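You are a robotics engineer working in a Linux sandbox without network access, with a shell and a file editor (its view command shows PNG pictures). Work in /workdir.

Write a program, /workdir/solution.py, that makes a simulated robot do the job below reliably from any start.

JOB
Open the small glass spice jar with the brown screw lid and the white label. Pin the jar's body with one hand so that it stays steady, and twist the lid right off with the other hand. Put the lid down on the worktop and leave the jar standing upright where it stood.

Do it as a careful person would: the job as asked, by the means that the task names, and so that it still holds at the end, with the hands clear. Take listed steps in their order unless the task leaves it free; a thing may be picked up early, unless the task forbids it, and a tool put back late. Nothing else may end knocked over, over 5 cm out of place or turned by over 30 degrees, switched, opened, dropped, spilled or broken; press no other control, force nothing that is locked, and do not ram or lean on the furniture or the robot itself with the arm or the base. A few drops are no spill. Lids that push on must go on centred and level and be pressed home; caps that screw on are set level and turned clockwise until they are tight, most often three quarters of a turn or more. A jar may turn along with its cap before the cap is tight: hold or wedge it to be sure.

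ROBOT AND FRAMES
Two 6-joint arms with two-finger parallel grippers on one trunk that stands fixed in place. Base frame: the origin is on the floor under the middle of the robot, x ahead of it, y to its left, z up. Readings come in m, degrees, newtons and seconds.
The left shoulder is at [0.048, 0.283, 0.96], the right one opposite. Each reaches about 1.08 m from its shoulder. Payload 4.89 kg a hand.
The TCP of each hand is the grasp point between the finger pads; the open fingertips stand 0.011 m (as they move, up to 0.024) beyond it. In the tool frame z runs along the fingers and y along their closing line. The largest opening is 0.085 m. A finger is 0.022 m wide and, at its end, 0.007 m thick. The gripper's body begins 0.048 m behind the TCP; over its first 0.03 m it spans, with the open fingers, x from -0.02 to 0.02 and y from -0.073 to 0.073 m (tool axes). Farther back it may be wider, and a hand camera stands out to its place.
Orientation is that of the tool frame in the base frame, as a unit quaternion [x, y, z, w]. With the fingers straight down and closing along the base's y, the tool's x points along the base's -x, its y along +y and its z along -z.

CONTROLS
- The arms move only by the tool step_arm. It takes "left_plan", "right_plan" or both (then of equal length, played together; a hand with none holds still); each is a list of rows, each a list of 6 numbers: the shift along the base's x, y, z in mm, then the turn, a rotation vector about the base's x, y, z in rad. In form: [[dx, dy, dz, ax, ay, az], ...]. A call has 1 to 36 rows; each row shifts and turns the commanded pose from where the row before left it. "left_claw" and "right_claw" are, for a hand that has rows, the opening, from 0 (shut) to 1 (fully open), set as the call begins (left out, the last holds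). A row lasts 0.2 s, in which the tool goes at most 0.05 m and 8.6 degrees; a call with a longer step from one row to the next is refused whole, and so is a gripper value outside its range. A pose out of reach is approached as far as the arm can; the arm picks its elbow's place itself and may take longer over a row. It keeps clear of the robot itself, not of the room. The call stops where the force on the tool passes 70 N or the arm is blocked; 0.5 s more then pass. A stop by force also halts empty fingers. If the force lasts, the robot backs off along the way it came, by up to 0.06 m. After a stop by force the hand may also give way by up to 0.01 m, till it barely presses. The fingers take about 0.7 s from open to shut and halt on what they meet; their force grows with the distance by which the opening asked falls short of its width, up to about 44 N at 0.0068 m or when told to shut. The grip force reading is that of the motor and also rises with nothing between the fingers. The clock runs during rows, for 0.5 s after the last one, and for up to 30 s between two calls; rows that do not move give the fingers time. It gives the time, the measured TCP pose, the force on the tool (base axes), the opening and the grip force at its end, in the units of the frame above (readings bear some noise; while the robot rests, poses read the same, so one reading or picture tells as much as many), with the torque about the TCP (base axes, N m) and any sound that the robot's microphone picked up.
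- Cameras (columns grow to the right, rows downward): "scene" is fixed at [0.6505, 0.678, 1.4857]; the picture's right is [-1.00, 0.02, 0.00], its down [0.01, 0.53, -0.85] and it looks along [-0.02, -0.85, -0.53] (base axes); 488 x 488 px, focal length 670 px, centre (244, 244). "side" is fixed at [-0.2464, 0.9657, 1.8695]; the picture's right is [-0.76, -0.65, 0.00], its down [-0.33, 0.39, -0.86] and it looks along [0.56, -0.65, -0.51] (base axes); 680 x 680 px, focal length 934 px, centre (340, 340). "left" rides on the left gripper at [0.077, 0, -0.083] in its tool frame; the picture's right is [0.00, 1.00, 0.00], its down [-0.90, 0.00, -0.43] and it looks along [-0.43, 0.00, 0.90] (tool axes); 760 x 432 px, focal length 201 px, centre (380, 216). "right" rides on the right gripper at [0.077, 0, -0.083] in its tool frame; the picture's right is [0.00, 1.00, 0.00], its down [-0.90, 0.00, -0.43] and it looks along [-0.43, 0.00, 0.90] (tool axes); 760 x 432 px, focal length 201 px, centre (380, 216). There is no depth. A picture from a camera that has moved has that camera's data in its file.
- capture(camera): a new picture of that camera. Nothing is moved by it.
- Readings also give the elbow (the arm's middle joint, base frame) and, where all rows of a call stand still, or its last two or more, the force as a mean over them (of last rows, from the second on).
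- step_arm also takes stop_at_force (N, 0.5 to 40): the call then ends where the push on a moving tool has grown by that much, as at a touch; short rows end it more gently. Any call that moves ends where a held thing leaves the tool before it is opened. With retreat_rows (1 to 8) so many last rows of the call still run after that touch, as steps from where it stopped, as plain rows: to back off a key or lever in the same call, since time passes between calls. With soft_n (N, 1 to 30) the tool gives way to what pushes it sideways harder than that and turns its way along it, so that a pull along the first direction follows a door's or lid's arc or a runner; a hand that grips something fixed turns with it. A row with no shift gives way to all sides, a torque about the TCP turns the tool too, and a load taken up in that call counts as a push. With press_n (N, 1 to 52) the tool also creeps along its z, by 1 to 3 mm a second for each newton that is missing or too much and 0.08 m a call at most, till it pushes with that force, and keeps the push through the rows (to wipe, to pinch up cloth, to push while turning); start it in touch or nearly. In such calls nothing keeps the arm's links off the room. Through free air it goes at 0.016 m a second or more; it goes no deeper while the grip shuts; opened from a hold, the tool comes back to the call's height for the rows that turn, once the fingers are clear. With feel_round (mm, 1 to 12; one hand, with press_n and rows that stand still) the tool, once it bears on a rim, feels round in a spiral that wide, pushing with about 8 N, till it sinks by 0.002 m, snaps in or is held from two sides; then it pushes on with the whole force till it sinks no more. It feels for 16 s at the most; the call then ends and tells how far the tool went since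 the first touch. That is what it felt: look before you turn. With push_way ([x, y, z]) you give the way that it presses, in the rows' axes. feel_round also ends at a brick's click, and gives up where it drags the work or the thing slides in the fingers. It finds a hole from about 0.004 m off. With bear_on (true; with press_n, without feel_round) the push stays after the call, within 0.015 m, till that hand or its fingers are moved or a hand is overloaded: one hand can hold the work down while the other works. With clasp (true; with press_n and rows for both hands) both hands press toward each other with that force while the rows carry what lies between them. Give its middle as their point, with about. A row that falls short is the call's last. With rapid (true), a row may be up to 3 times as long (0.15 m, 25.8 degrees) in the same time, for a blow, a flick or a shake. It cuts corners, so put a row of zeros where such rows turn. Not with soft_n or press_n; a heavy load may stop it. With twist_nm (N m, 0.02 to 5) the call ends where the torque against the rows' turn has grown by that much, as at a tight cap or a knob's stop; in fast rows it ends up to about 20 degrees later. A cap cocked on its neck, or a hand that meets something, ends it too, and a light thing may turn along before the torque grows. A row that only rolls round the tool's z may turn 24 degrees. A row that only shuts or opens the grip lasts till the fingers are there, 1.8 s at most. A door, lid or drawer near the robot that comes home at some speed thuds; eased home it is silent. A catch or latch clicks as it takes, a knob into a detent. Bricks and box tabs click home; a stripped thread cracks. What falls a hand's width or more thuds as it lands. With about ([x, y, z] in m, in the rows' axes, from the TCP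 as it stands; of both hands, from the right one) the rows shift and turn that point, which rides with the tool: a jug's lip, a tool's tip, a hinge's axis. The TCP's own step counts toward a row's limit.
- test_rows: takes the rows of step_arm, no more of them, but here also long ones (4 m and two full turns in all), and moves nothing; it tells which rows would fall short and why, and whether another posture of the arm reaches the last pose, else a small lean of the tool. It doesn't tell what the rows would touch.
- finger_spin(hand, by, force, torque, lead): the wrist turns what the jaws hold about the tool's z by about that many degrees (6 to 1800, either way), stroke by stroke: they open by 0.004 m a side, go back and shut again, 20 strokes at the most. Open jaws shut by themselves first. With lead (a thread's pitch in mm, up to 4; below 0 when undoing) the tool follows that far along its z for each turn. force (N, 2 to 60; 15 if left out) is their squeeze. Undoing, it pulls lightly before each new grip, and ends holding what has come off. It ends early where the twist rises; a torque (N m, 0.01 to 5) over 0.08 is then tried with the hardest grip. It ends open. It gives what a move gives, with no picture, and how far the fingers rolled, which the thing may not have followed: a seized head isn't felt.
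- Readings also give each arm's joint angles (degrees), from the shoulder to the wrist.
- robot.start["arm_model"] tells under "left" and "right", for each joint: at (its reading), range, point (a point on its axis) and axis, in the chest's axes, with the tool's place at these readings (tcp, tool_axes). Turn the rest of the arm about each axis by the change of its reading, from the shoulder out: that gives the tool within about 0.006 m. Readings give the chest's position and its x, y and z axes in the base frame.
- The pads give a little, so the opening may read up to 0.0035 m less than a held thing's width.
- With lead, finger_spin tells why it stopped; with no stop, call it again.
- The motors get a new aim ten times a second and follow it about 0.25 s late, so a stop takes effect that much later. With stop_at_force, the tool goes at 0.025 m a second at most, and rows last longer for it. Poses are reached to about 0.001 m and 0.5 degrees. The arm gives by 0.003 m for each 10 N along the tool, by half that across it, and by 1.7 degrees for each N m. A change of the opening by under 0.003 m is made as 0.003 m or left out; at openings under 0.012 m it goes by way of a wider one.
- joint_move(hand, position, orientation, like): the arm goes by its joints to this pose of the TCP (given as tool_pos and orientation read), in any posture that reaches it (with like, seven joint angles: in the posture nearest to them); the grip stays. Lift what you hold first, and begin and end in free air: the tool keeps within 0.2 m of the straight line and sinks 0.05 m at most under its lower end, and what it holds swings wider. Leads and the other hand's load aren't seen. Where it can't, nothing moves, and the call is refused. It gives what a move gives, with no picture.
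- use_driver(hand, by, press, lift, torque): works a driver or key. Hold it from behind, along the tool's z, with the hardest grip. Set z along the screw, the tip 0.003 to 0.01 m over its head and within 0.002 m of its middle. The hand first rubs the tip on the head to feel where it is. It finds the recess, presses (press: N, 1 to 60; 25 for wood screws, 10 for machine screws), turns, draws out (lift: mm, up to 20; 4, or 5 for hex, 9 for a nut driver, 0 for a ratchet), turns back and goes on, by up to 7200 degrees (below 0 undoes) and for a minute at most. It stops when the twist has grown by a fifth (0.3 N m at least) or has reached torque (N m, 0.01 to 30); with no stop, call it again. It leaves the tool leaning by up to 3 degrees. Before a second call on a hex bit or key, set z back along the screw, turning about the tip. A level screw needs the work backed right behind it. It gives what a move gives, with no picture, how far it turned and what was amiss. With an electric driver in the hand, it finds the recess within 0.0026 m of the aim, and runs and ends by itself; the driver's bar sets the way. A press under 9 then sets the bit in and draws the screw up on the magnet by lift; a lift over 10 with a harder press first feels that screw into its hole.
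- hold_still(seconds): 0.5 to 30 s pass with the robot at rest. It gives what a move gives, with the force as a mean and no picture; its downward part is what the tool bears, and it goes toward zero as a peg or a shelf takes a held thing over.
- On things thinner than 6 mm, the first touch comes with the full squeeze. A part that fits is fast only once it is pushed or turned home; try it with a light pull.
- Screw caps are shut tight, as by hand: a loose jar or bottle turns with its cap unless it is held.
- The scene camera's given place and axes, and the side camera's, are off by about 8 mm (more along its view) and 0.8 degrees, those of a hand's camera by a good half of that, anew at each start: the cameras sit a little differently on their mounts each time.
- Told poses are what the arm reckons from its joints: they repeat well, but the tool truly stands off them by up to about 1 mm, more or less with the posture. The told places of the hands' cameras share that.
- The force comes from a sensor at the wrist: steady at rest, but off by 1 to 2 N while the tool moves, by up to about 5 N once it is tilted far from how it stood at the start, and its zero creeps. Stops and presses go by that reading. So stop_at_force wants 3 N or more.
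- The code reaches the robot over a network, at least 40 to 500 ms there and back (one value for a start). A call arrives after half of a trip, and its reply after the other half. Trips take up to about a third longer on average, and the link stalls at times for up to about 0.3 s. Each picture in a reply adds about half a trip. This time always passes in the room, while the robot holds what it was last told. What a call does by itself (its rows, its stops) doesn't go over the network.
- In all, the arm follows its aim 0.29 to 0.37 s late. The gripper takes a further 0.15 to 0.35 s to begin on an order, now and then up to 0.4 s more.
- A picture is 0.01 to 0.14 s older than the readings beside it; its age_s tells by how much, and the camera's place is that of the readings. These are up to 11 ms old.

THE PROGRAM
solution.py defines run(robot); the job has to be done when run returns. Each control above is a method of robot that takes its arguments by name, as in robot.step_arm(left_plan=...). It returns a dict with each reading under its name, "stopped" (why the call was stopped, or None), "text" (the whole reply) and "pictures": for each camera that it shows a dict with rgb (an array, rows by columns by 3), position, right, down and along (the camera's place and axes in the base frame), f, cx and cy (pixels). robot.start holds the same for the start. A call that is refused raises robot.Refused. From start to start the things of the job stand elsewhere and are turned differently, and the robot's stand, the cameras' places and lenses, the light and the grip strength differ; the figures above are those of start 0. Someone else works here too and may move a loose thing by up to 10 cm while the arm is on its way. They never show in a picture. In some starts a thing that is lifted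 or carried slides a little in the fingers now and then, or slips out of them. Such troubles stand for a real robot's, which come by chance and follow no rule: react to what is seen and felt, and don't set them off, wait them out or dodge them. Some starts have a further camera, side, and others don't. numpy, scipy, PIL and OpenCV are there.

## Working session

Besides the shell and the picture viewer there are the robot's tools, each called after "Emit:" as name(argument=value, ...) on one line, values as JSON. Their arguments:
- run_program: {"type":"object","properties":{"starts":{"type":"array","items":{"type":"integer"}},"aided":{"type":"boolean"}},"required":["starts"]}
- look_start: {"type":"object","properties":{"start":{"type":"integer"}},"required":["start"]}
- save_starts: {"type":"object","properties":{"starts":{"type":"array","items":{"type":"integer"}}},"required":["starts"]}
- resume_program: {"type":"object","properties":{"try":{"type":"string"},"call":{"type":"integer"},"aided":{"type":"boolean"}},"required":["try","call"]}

Start 0 reads:
clock: 0.0
left_tool_pos: [0.5038, 0.2462, 1.2156]
left_orientation: [0.0, 1.0, -0.001, 0.0]
left_ft_force: [0.0, 0.0, 0.0]
left_torque: [0.0, 0.0, 0.0]
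left_gripper_width: 0.0852
left_grip_force: 0.1
left_joint angles: [5.0, -3.7, 0.0, 82.9, 79.2, 89.9, 5.0]
left_elbow: [0.0319, 0.4151, 1.3839]
right_tool_pos: [0.4491, -0.1522, 1.2183]
right_orientation: [0.0, 1.0, 0.0, 0.002]
right_ft_force: [0.0, 0.0, 0.0]
right_torque: [0.0, 0.0, 0.0]
right_gripper_width: 0.0852
right_grip_force: 0.2
right_joint angles: [18.1, -4.4, 0.0, 83.2, 79.0, 90.0, 18.0]
right_elbow: [0.0271, -0.4231, 1.3839]
chest position: [0.0002, -0.0, 0.96]
chest axes: [[1.0, 0.0, 0.0], [0.0, 1.0, 0.0], [0.0, 0.0, 1.0]]
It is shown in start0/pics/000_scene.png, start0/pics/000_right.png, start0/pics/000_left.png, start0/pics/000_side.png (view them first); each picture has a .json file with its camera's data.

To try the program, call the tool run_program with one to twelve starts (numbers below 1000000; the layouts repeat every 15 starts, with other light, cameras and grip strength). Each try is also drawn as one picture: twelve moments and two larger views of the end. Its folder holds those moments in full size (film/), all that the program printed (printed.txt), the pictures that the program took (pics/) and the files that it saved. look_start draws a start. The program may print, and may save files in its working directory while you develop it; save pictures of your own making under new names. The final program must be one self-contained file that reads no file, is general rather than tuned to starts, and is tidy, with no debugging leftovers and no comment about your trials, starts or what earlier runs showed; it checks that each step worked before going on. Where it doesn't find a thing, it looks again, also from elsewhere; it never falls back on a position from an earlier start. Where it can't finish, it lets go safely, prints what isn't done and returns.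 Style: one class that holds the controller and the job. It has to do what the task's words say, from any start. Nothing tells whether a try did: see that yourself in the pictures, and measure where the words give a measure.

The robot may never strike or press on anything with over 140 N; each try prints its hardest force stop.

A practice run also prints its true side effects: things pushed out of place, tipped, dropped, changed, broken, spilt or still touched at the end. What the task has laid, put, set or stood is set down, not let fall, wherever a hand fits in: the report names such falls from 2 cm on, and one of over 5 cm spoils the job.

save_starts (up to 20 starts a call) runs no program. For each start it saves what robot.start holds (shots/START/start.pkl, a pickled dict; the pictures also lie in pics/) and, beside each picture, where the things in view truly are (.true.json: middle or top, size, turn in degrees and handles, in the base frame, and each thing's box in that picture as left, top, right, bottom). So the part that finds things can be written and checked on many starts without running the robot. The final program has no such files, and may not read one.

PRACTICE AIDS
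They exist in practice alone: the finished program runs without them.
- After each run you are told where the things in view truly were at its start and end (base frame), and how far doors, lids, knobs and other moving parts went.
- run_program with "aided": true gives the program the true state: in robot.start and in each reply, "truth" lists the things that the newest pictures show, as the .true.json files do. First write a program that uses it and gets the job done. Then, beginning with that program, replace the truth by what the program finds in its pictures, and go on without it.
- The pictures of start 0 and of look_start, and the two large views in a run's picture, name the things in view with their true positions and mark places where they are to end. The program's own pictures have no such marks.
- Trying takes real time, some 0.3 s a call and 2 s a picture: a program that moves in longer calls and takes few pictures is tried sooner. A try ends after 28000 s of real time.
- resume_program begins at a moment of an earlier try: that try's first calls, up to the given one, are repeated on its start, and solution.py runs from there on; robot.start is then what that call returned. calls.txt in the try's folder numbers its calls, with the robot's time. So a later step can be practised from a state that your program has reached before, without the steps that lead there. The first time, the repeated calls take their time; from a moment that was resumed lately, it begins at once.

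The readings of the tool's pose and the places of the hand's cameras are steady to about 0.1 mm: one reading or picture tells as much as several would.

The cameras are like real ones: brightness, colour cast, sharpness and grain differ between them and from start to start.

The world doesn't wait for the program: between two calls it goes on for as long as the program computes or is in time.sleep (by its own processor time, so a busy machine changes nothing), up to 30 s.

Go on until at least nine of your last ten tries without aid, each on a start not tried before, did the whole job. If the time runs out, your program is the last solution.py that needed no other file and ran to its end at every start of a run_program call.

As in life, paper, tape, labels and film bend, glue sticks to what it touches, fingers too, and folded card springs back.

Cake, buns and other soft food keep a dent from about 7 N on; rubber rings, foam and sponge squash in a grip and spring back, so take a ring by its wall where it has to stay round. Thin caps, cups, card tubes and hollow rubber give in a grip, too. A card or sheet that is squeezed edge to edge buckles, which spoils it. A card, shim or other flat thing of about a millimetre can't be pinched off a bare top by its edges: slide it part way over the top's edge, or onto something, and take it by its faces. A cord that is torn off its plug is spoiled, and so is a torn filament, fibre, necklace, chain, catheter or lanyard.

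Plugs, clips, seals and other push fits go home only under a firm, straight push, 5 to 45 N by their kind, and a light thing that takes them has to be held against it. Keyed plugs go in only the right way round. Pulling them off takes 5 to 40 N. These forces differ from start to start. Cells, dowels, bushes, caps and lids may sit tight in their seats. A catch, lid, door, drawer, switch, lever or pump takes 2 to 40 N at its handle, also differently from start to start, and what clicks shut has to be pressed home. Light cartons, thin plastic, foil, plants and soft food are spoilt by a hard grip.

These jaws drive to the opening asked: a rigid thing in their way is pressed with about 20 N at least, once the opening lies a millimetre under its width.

```bash
cd /workdir; ls -laR . | head -50; cat start0/pics/*.json; nproc; python3 -c "import cv2, scipy, numpy, sys; print(cv2.__version__, scipy.__version__, numpy.__version__, sys.version)"
```

```text
.:
total 16
drwxr-xr-x  4 agent agent 4096 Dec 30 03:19 .
drwxr-xr-x 22 root  root  4096 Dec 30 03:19 ..
drwxr-xr-x  2 agent agent 4096 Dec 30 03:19 pics
drwxr-xr-x  3 agent agent 4096 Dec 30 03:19 start0

./pics:
total 8
drwxr-xr-x 2 agent agent 4096 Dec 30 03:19 .
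drwxr-xr-x 4 agent agent 4096 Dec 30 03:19 ..

./start0:
total 12
drwxr-xr-x 3 agent agent 4096 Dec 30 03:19 .
drwxr-xr-x 4 agent agent 4096 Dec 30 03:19 ..
drwxr-xr-x 2 agent agent 4096 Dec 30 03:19 pics

./start0/pics:
total 1776
drwxr-xr-x 2 agent agent   4096 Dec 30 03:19 .
drwxr-xr-x 3 agent agent   4096 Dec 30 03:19 ..
-rw-r--r-- 1 agent agent    193 Jan  1  1970 000_left.json
-rw-r--r-- 1 agent agent 414861 Jan  1  1970 000_left.png
-rw-r--r-- 1 agent agent    196 Jan  1  1970 000_right.json
-rw-r--r-- 1 agent agent 393318 Jan  1  1970 000_right.png
-rw-r--r-- 1 agent agent    196 Jan  1  1970 000_scene.json
-rw-r--r-- 1 agent agent 312645 Jan  1  1970 000_scene.png
-rw-r--r-- 1 agent agent    200 Jan  1  1970 000_side.json
-rw-r--r-- 1 agent agent 660053 Jan  1  1970 000_side.png
{"position": [0.4273, 0.2451, 1.2992], "right": [-0.0004, 1.0, -0.0], "down": [0.9018, 0.0003, 0.4321], "along": [0.4321, 0.0001, -0.9018], "f": 201.0, "cx": 380.0, "cy": 216.0, "age_s": 0.078}{"position": [0.3718, -0.1528, 1.3011], "right": [-0.0009, 1.0, 0.0014], "down": [0.9007, 0.0002, 0.4343], "along": [0.4343, 0.0017, -0.9007], "f": 201.0, "cx": 380.0, "cy": 216.0, "age_s": 0.071}{"position": [0.6505, 0.678, 1.4857], "right": [-0.9997, 0.0243, 0.0], "down": [0.0129, 0.532, -0.8467], "along": [-0.0205, -0.8464, -0.5321], "f": 670.4, "cx": 244.0, "cy": 244.0, "age_s": 0.091}{"position": [-0.2464, 0.9657, 1.8695], "right": [-0.7566, -0.6539, 0.0], "down": [-0.3333, 0.3856, -0.8604], "along": [0.5626, -0.6509, -0.5097], "f": 934.1, "cx": 340.0, "cy": 340.0, "age_s": 0.071}2
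4.12.0 1.16.1 2.3.5 3.13.15 (main, Aug  5 2026, 12:25:43) [GCC 15.3.0]
```

View /workdir/start0/pics/000_scene.png

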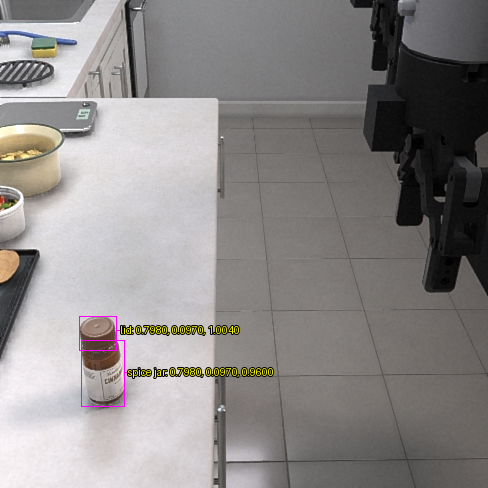

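View /workdir/start0/pics/000_right.png

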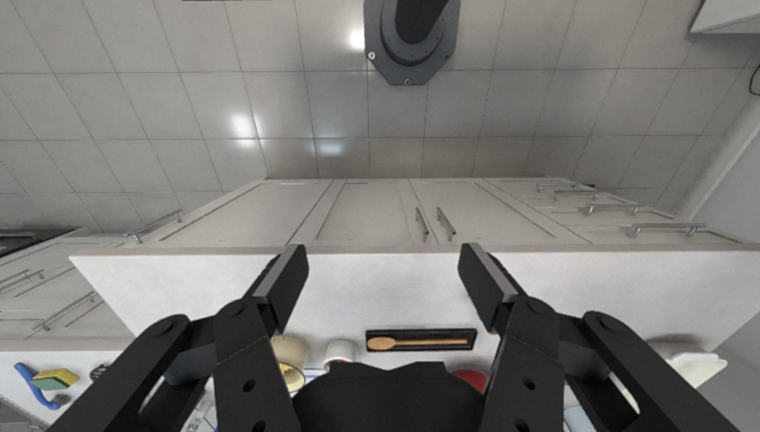

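View /workdir/start0/pics/000_left.png

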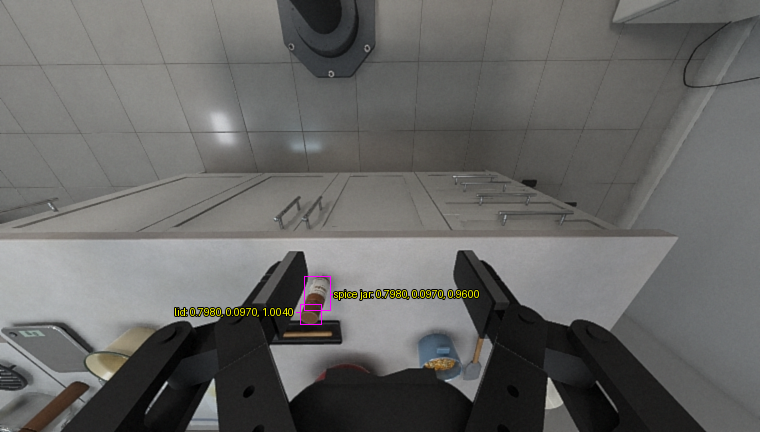

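View /workdir/start0/pics/000_side.png

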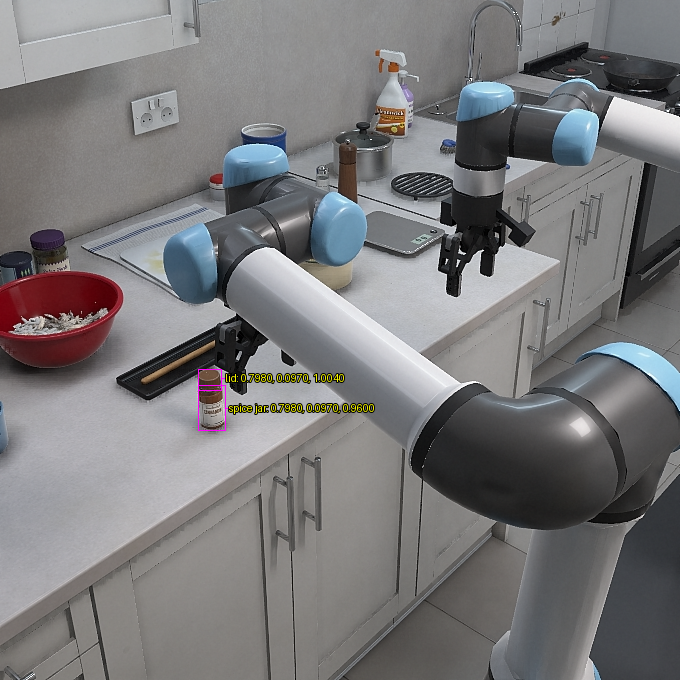

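Emit:
save_starts(starts=[0,1,2,3,4,5,6,7,8,9,10,11,12,13,14,15,16,17,18,19])

```text
shots/0: start.pkl, pics/000_scene.true.json, pics/000_right.true.json, pics/000_left.true.json, pics/000_side.true.json
shots/1: start.pkl, pics/000_scene.true.json, pics/000_right.true.json, pics/000_left.true.json, pics/000_side.true.json
shots/2: start.pkl, pics/000_scene.true.json, pics/000_right.true.json, pics/000_left.true.json, pics/000_side.true.json
shots/3: start.pkl, pics/000_scene.true.json, pics/000_right.true.json, pics/000_left.true.json, pics/000_side.true.json
shots/4: start.pkl, pics/000_scene.true.json, pics/000_right.true.json, pics/000_left.true.json, pics/000_side.true.json
shots/5: start.pkl, pics/000_scene.true.json, pics/000_right.true.json, pics/000_left.true.json, pics/000_side.true.json
shots/6: start.pkl, pics/000_scene.true.json, pics/000_right.true.json, pics/000_left.true.json, pics/000_side.true.json
shots/7: start.pkl, pics/000_scene.true.json, pics/000_right.true.json, pics/000_left.true.json, pics/000_side.true.json
shots/8: start.pkl, pics/000_scene.true.json, pics/000_right.true.json, pics/000_left.true.json, pics/000_side.true.json
shots/9: start.pkl, pics/000_scene.true.json, pics/000_right.true.json, pics/000_left.true.json, pics/000_side.true.json
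shots/10: start.pkl, pics/000_scene.true.json, pics/000_right.true.json, pics/000_left.true.json, pics/000_side.true.json
shots/11: start.pkl, pics/000_scene.true.json, pics/000_right.true.json, pics/000_left.true.json, pics/000_side.true.json
shots/12: start.pkl, pics/000_scene.true.json, pics/000_right.true.json, pics/000_left.true.json, pics/000_side.true.json
shots/13: start.pkl, pics/000_scene.true.json, pics/000_right.true.json, pics/000_left.true.json, pics/000_side.true.json
shots/14: start.pkl, pics/000_scene.true.json, pics/000_right.true.json, pics/000_left.true.json, pics/000_side.true.json
shots/15: start.pkl, pics/000_scene.true.json, pics/000_right.true.json, pics/000_left.true.json, pics/000_side.true.json
shots/16: start.pkl, pics/000_scene.true.json, pics/000_right.true.json, pics/000_left.true.json, pics/000_side.true.json
shots/17: start.pkl, pics/000_scene.true.json, pics/000_right.true.json, pics/000_left.true.json, pics/000_side.true.json
shots/18: start.pkl, pics/000_scene.true.json, pics/000_right.true.json, pics/000_left.true.json, pics/000_side.true.json
shots/19: start.pkl, pics/000_scene.true.json, pics/000_right.true.json, pics/000_left.true.json, pics/000_side.true.json
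```

```bash
cd /workdir; ls shots/0 shots/0/pics; cat shots/0/pics/*.true.json; python3 - <<'E'
import pickle, pprint
s=pickle.load(open('shots/0/start.pkl','rb'))
for k,v in s.items():
    if k=='pictures':
        for c,p in v.items(): print(c,{a:(b if a!='rgb' else b.shape) for a,b in p.items()})
    else: print(k, ':', v)
E
```

```text
shots/0:
pics
start.pkl

shots/0/pics:
000_left.json
000_left.png
000_left.true.json
000_right.json
000_right.png
000_right.true.json
000_scene.json
000_scene.png
000_scene.true.json
000_side.json
000_side.png
000_side.true.json
{"time_s": 0.0, "things": [{"name": "spice jar", "centre": [0.798, 0.097, 0.96], "size": [0.043, 0.043, 0.1], "yaw": -123.0, "tilt": 0, "foot_top_z": [0.91, 1.01], "box": [304, 276, 330, 310]}, {"name": "lid", "centre": [0.798, 0.097, 1.004], "size": [0.039, 0.039, 0.018], "yaw": -123.0, "tilt": 0, "foot_top_z": [0.995, 1.013], "box": [300, 304, 321, 324]}]}{"time_s": 0.0, "things": [{"name": "spice jar", "centre": [0.798, 0.097, 0.96], "size": [0.043, 0.043, 0.1], "yaw": -123.0, "tilt": 0, "foot_top_z": [0.91, 1.01]}, {"name": "lid", "centre": [0.798, 0.097, 1.004], "size": [0.039, 0.039, 0.018], "yaw": -123.0, "tilt": 0, "foot_top_z": [0.995, 1.013]}]}{"time_s": 0.0, "things": [{"name": "spice jar", "centre": [0.798, 0.097, 0.96], "size": [0.043, 0.043, 0.1], "yaw": -123.0, "tilt": 0, "foot_top_z": [0.91, 1.01], "box": [81, 340, 124, 406]}, {"name": "lid", "centre": [0.798, 0.097, 1.004], "size": [0.039, 0.039, 0.018], "yaw": -123.0, "tilt": 0, "foot_top_z": [0.995, 1.013], "box": [79, 316, 116, 350]}]}{"time_s": 0.0, "things": [{"name": "spice jar", "centre": [0.798, 0.097, 0.96], "size": [0.043, 0.043, 0.1], "yaw": -123.0, "tilt": 0, "foot_top_z": [0.91, 1.01], "box": [198, 385, 225, 430]}, {"name": "lid",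 "centre": [0.798, 0.097, 1.004], "size": [0.039, 0.039, 0.018], "yaw": -123.0, "tilt": 0, "foot_top_z": [0.995, 1.013], "box": [198, 369, 221, 390]}]}stopped : None
text : clock: 0.0
left_tool_pos: [0.5038, 0.2462, 1.2156]
left_orientation: [0.0, 1.0, -0.001, 0.0]
left_ft_force: [0.0, 0.0, 0.0]
left_torque: [0.0, 0.0, 0.0]
left_gripper_width: 0.0852
left_grip_force: 0.1
left_joint angles: [5.0, -3.7, 0.0, 82.9, 79.2, 89.9, 5.0]
left_elbow: [0.0319, 0.4151, 1.3839]
right_tool_pos: [0.4491, -0.1522, 1.2183]
right_orientation: [0.0, 1.0, 0.0, 0.002]
right_ft_force: [0.0, 0.0, 0.0]
right_torque: [0.0, 0.0, 0.0]
right_gripper_width: 0.0852
right_grip_force: 0.2
right_joint angles: [18.1, -4.4, 0.0, 83.2, 79.0, 90.0, 18.0]
right_elbow: [0.0271, -0.4231, 1.3839]
chest position: [0.0002, -0.0, 0.96]
chest axes: [[1.0, 0.0, 0.0], [0.0, 1.0, 0.0], [0.0, 0.0, 1.0]]
clock : 0.0
left_tool_pos : [0.5038, 0.2462, 1.2156]
left_orientation : [0.0, 1.0, -0.001, 0.0]
left_ft_force : [0.0, 0.0, 0.0]
left_torque : [0.0, 0.0, 0.0]
left_gripper_width : 0.0852
left_grip_force : 0.1
left_joint angles : [5.0, -3.7, 0.0, 82.9, 79.2, 89.9, 5.0]
left_elbow : [0.0319, 0.4151, 1.3839]
right_tool_pos : [0.4491, -0.1522, 1.2183]
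right_orientation : [0.0, 1.0, 0.0, 0.002]
right_ft_force : [0.0, 0.0, 0.0]
right_torque : [0.0, 0.0, 0.0]
right_gripper_width : 0.0852
right_grip_force : 0.2
right_joint angles : [18.1, -4.4, 0.0, 83.2, 79.0, 90.0, 18.0]
right_elbow : [0.0271, -0.4231, 1.3839]
chest position : [0.0002, -0.0, 0.96]
chest axes : [[1.0, 0.0, 0.0], [0.0, 1.0, 0.0], [0.0, 0.0, 1.0]]
scene {'position': array([0.6505, 0.678 , 1.4857]), 'right': array([-0.9997,  0.0243,  0.    ]), 'down': array([ 0.0129,  0.532 , -0.8467]), 'along': array([-0.0205, -0.8464, -0.5321]), 'f': 670.4, 'cx': 244.0, 'cy': 244.0, 'age_s': 0.091, 'rgb': (488, 488, 3)}
right {'position': array([ 0.3718, -0.1528,  1.3011]), 'right': array([-9.0e-04,  1.0e+00,  1.4e-03]), 'down': array([9.007e-01, 2.000e-04, 4.343e-01]), 'along': array([ 0.4343,  0.0017, -0.9007]), 'f': 201.0, 'cx': 380.0, 'cy': 216.0, 'age_s': 0.071, 'rgb': (432, 760, 3)}
left {'position': array([0.4273, 0.2451, 1.2992]), 'right': array([-4.e-04,  1.e+00, -0.e+00]), 'down': array([9.018e-01, 3.000e-04, 4.321e-01]), 'along': array([ 4.321e-01,  1.000e-04, -9.018e-01]), 'f': 201.0, 'cx': 380.0, 'cy': 216.0, 'age_s': 0.078, 'rgb': (432, 760, 3)}
side {'position': array([-0.2464,  0.9657,  1.8695]), 'right': array([-0.7566, -0.6539,  0.    ]), 'down': array([-0.3333,  0.3856, -0.8604]), 'along': array([ 0.5626, -0.6509, -0.5097]), 'f': 934.1, 'cx': 340.0, 'cy': 340.0, 'age_s': 0.071, 'rgb': (680, 680, 3)}
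arm_model : {'left': {'at': [5.04, -3.72, 0.0, 82.89, 79.2, 89.94, 5.04], 'range': [[-170.0, 170.0], [-95.0, 112.0], [0.0, 0.0], [2.0, 164.0], [-66.0, 273.0], [-170.0, 170.0], [-175.0, 175.0]], 'point': [[0.06, 0.42, 0.0], [0.0479, 0.2825, 0.0], [0.0479, 0.2825, 0.0], [0.0319, 0.4154, 0.4241], [0.4154, 0.3816, 0.4978], [0.4043, 0.2551, 0.4978], [0.5039, 0.2462, 0.3978]], 'axis': [[0.0, 0.0, -1.0], [0.0878, 0.9961, 0.0], [0.0, 0.0, 0.0], [0.0878, 0.9961, 0.0], [-0.0878, -0.9961, 0.0], [0.9961, -0.0878, 0.0005], [-0.0004, 0.001, 1.0]], 'slides': [False, False, False, False, False, False, False], 'tcp': [0.504, 0.2461, 0.2558], 'tool_axes': [[-1.0, 0.0, -0.0004], [0.0, 1.0, -0.001], [0.0004, -0.001, -1.0]]}, 'right': {'at': [18.06, -4.37, 0.0, 83.16, 78.95, 90.04, 18.02], 'range': [[-170.0, 170.0], [-95.0, 112.0], [0.0, 0.0], [2.0, 164.0], [-66.0, 273.0], [-170.0, 170.0], [-175.0, 175.0]], 'point': [[0.06, -0.42, 0.0], [0.0172, -0.2888, 0.0], [0.0172, -0.2888, 0.0], [0.0271, -0.4234, 0.4238], [0.3926, -0.3042, 0.5], [0.3533, -0.1835, 0.5], [0.4486, -0.1524, 0.4003]], 'axis': [[0.0, 0.0, 1.0], [-0.31, 0.9508, 0.0], [0.0, 0.0, 0.0], [-0.31, 0.9508, 0.0], [0.31, -0.9508, 0.0], [-0.9507, -0.31, -0.0029], [0.0029, 0.0003, -1.0]], 'slides': [False, False, False, False, False, False, False], 'tcp': [0.4491, -0.1524, 0.2582], 'tool_axes': [[-1.0, -0.0007, -0.0029], [-0.0007, 1.0, 0.0003], [0.0029, 0.0003, -1.0]]}}
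```

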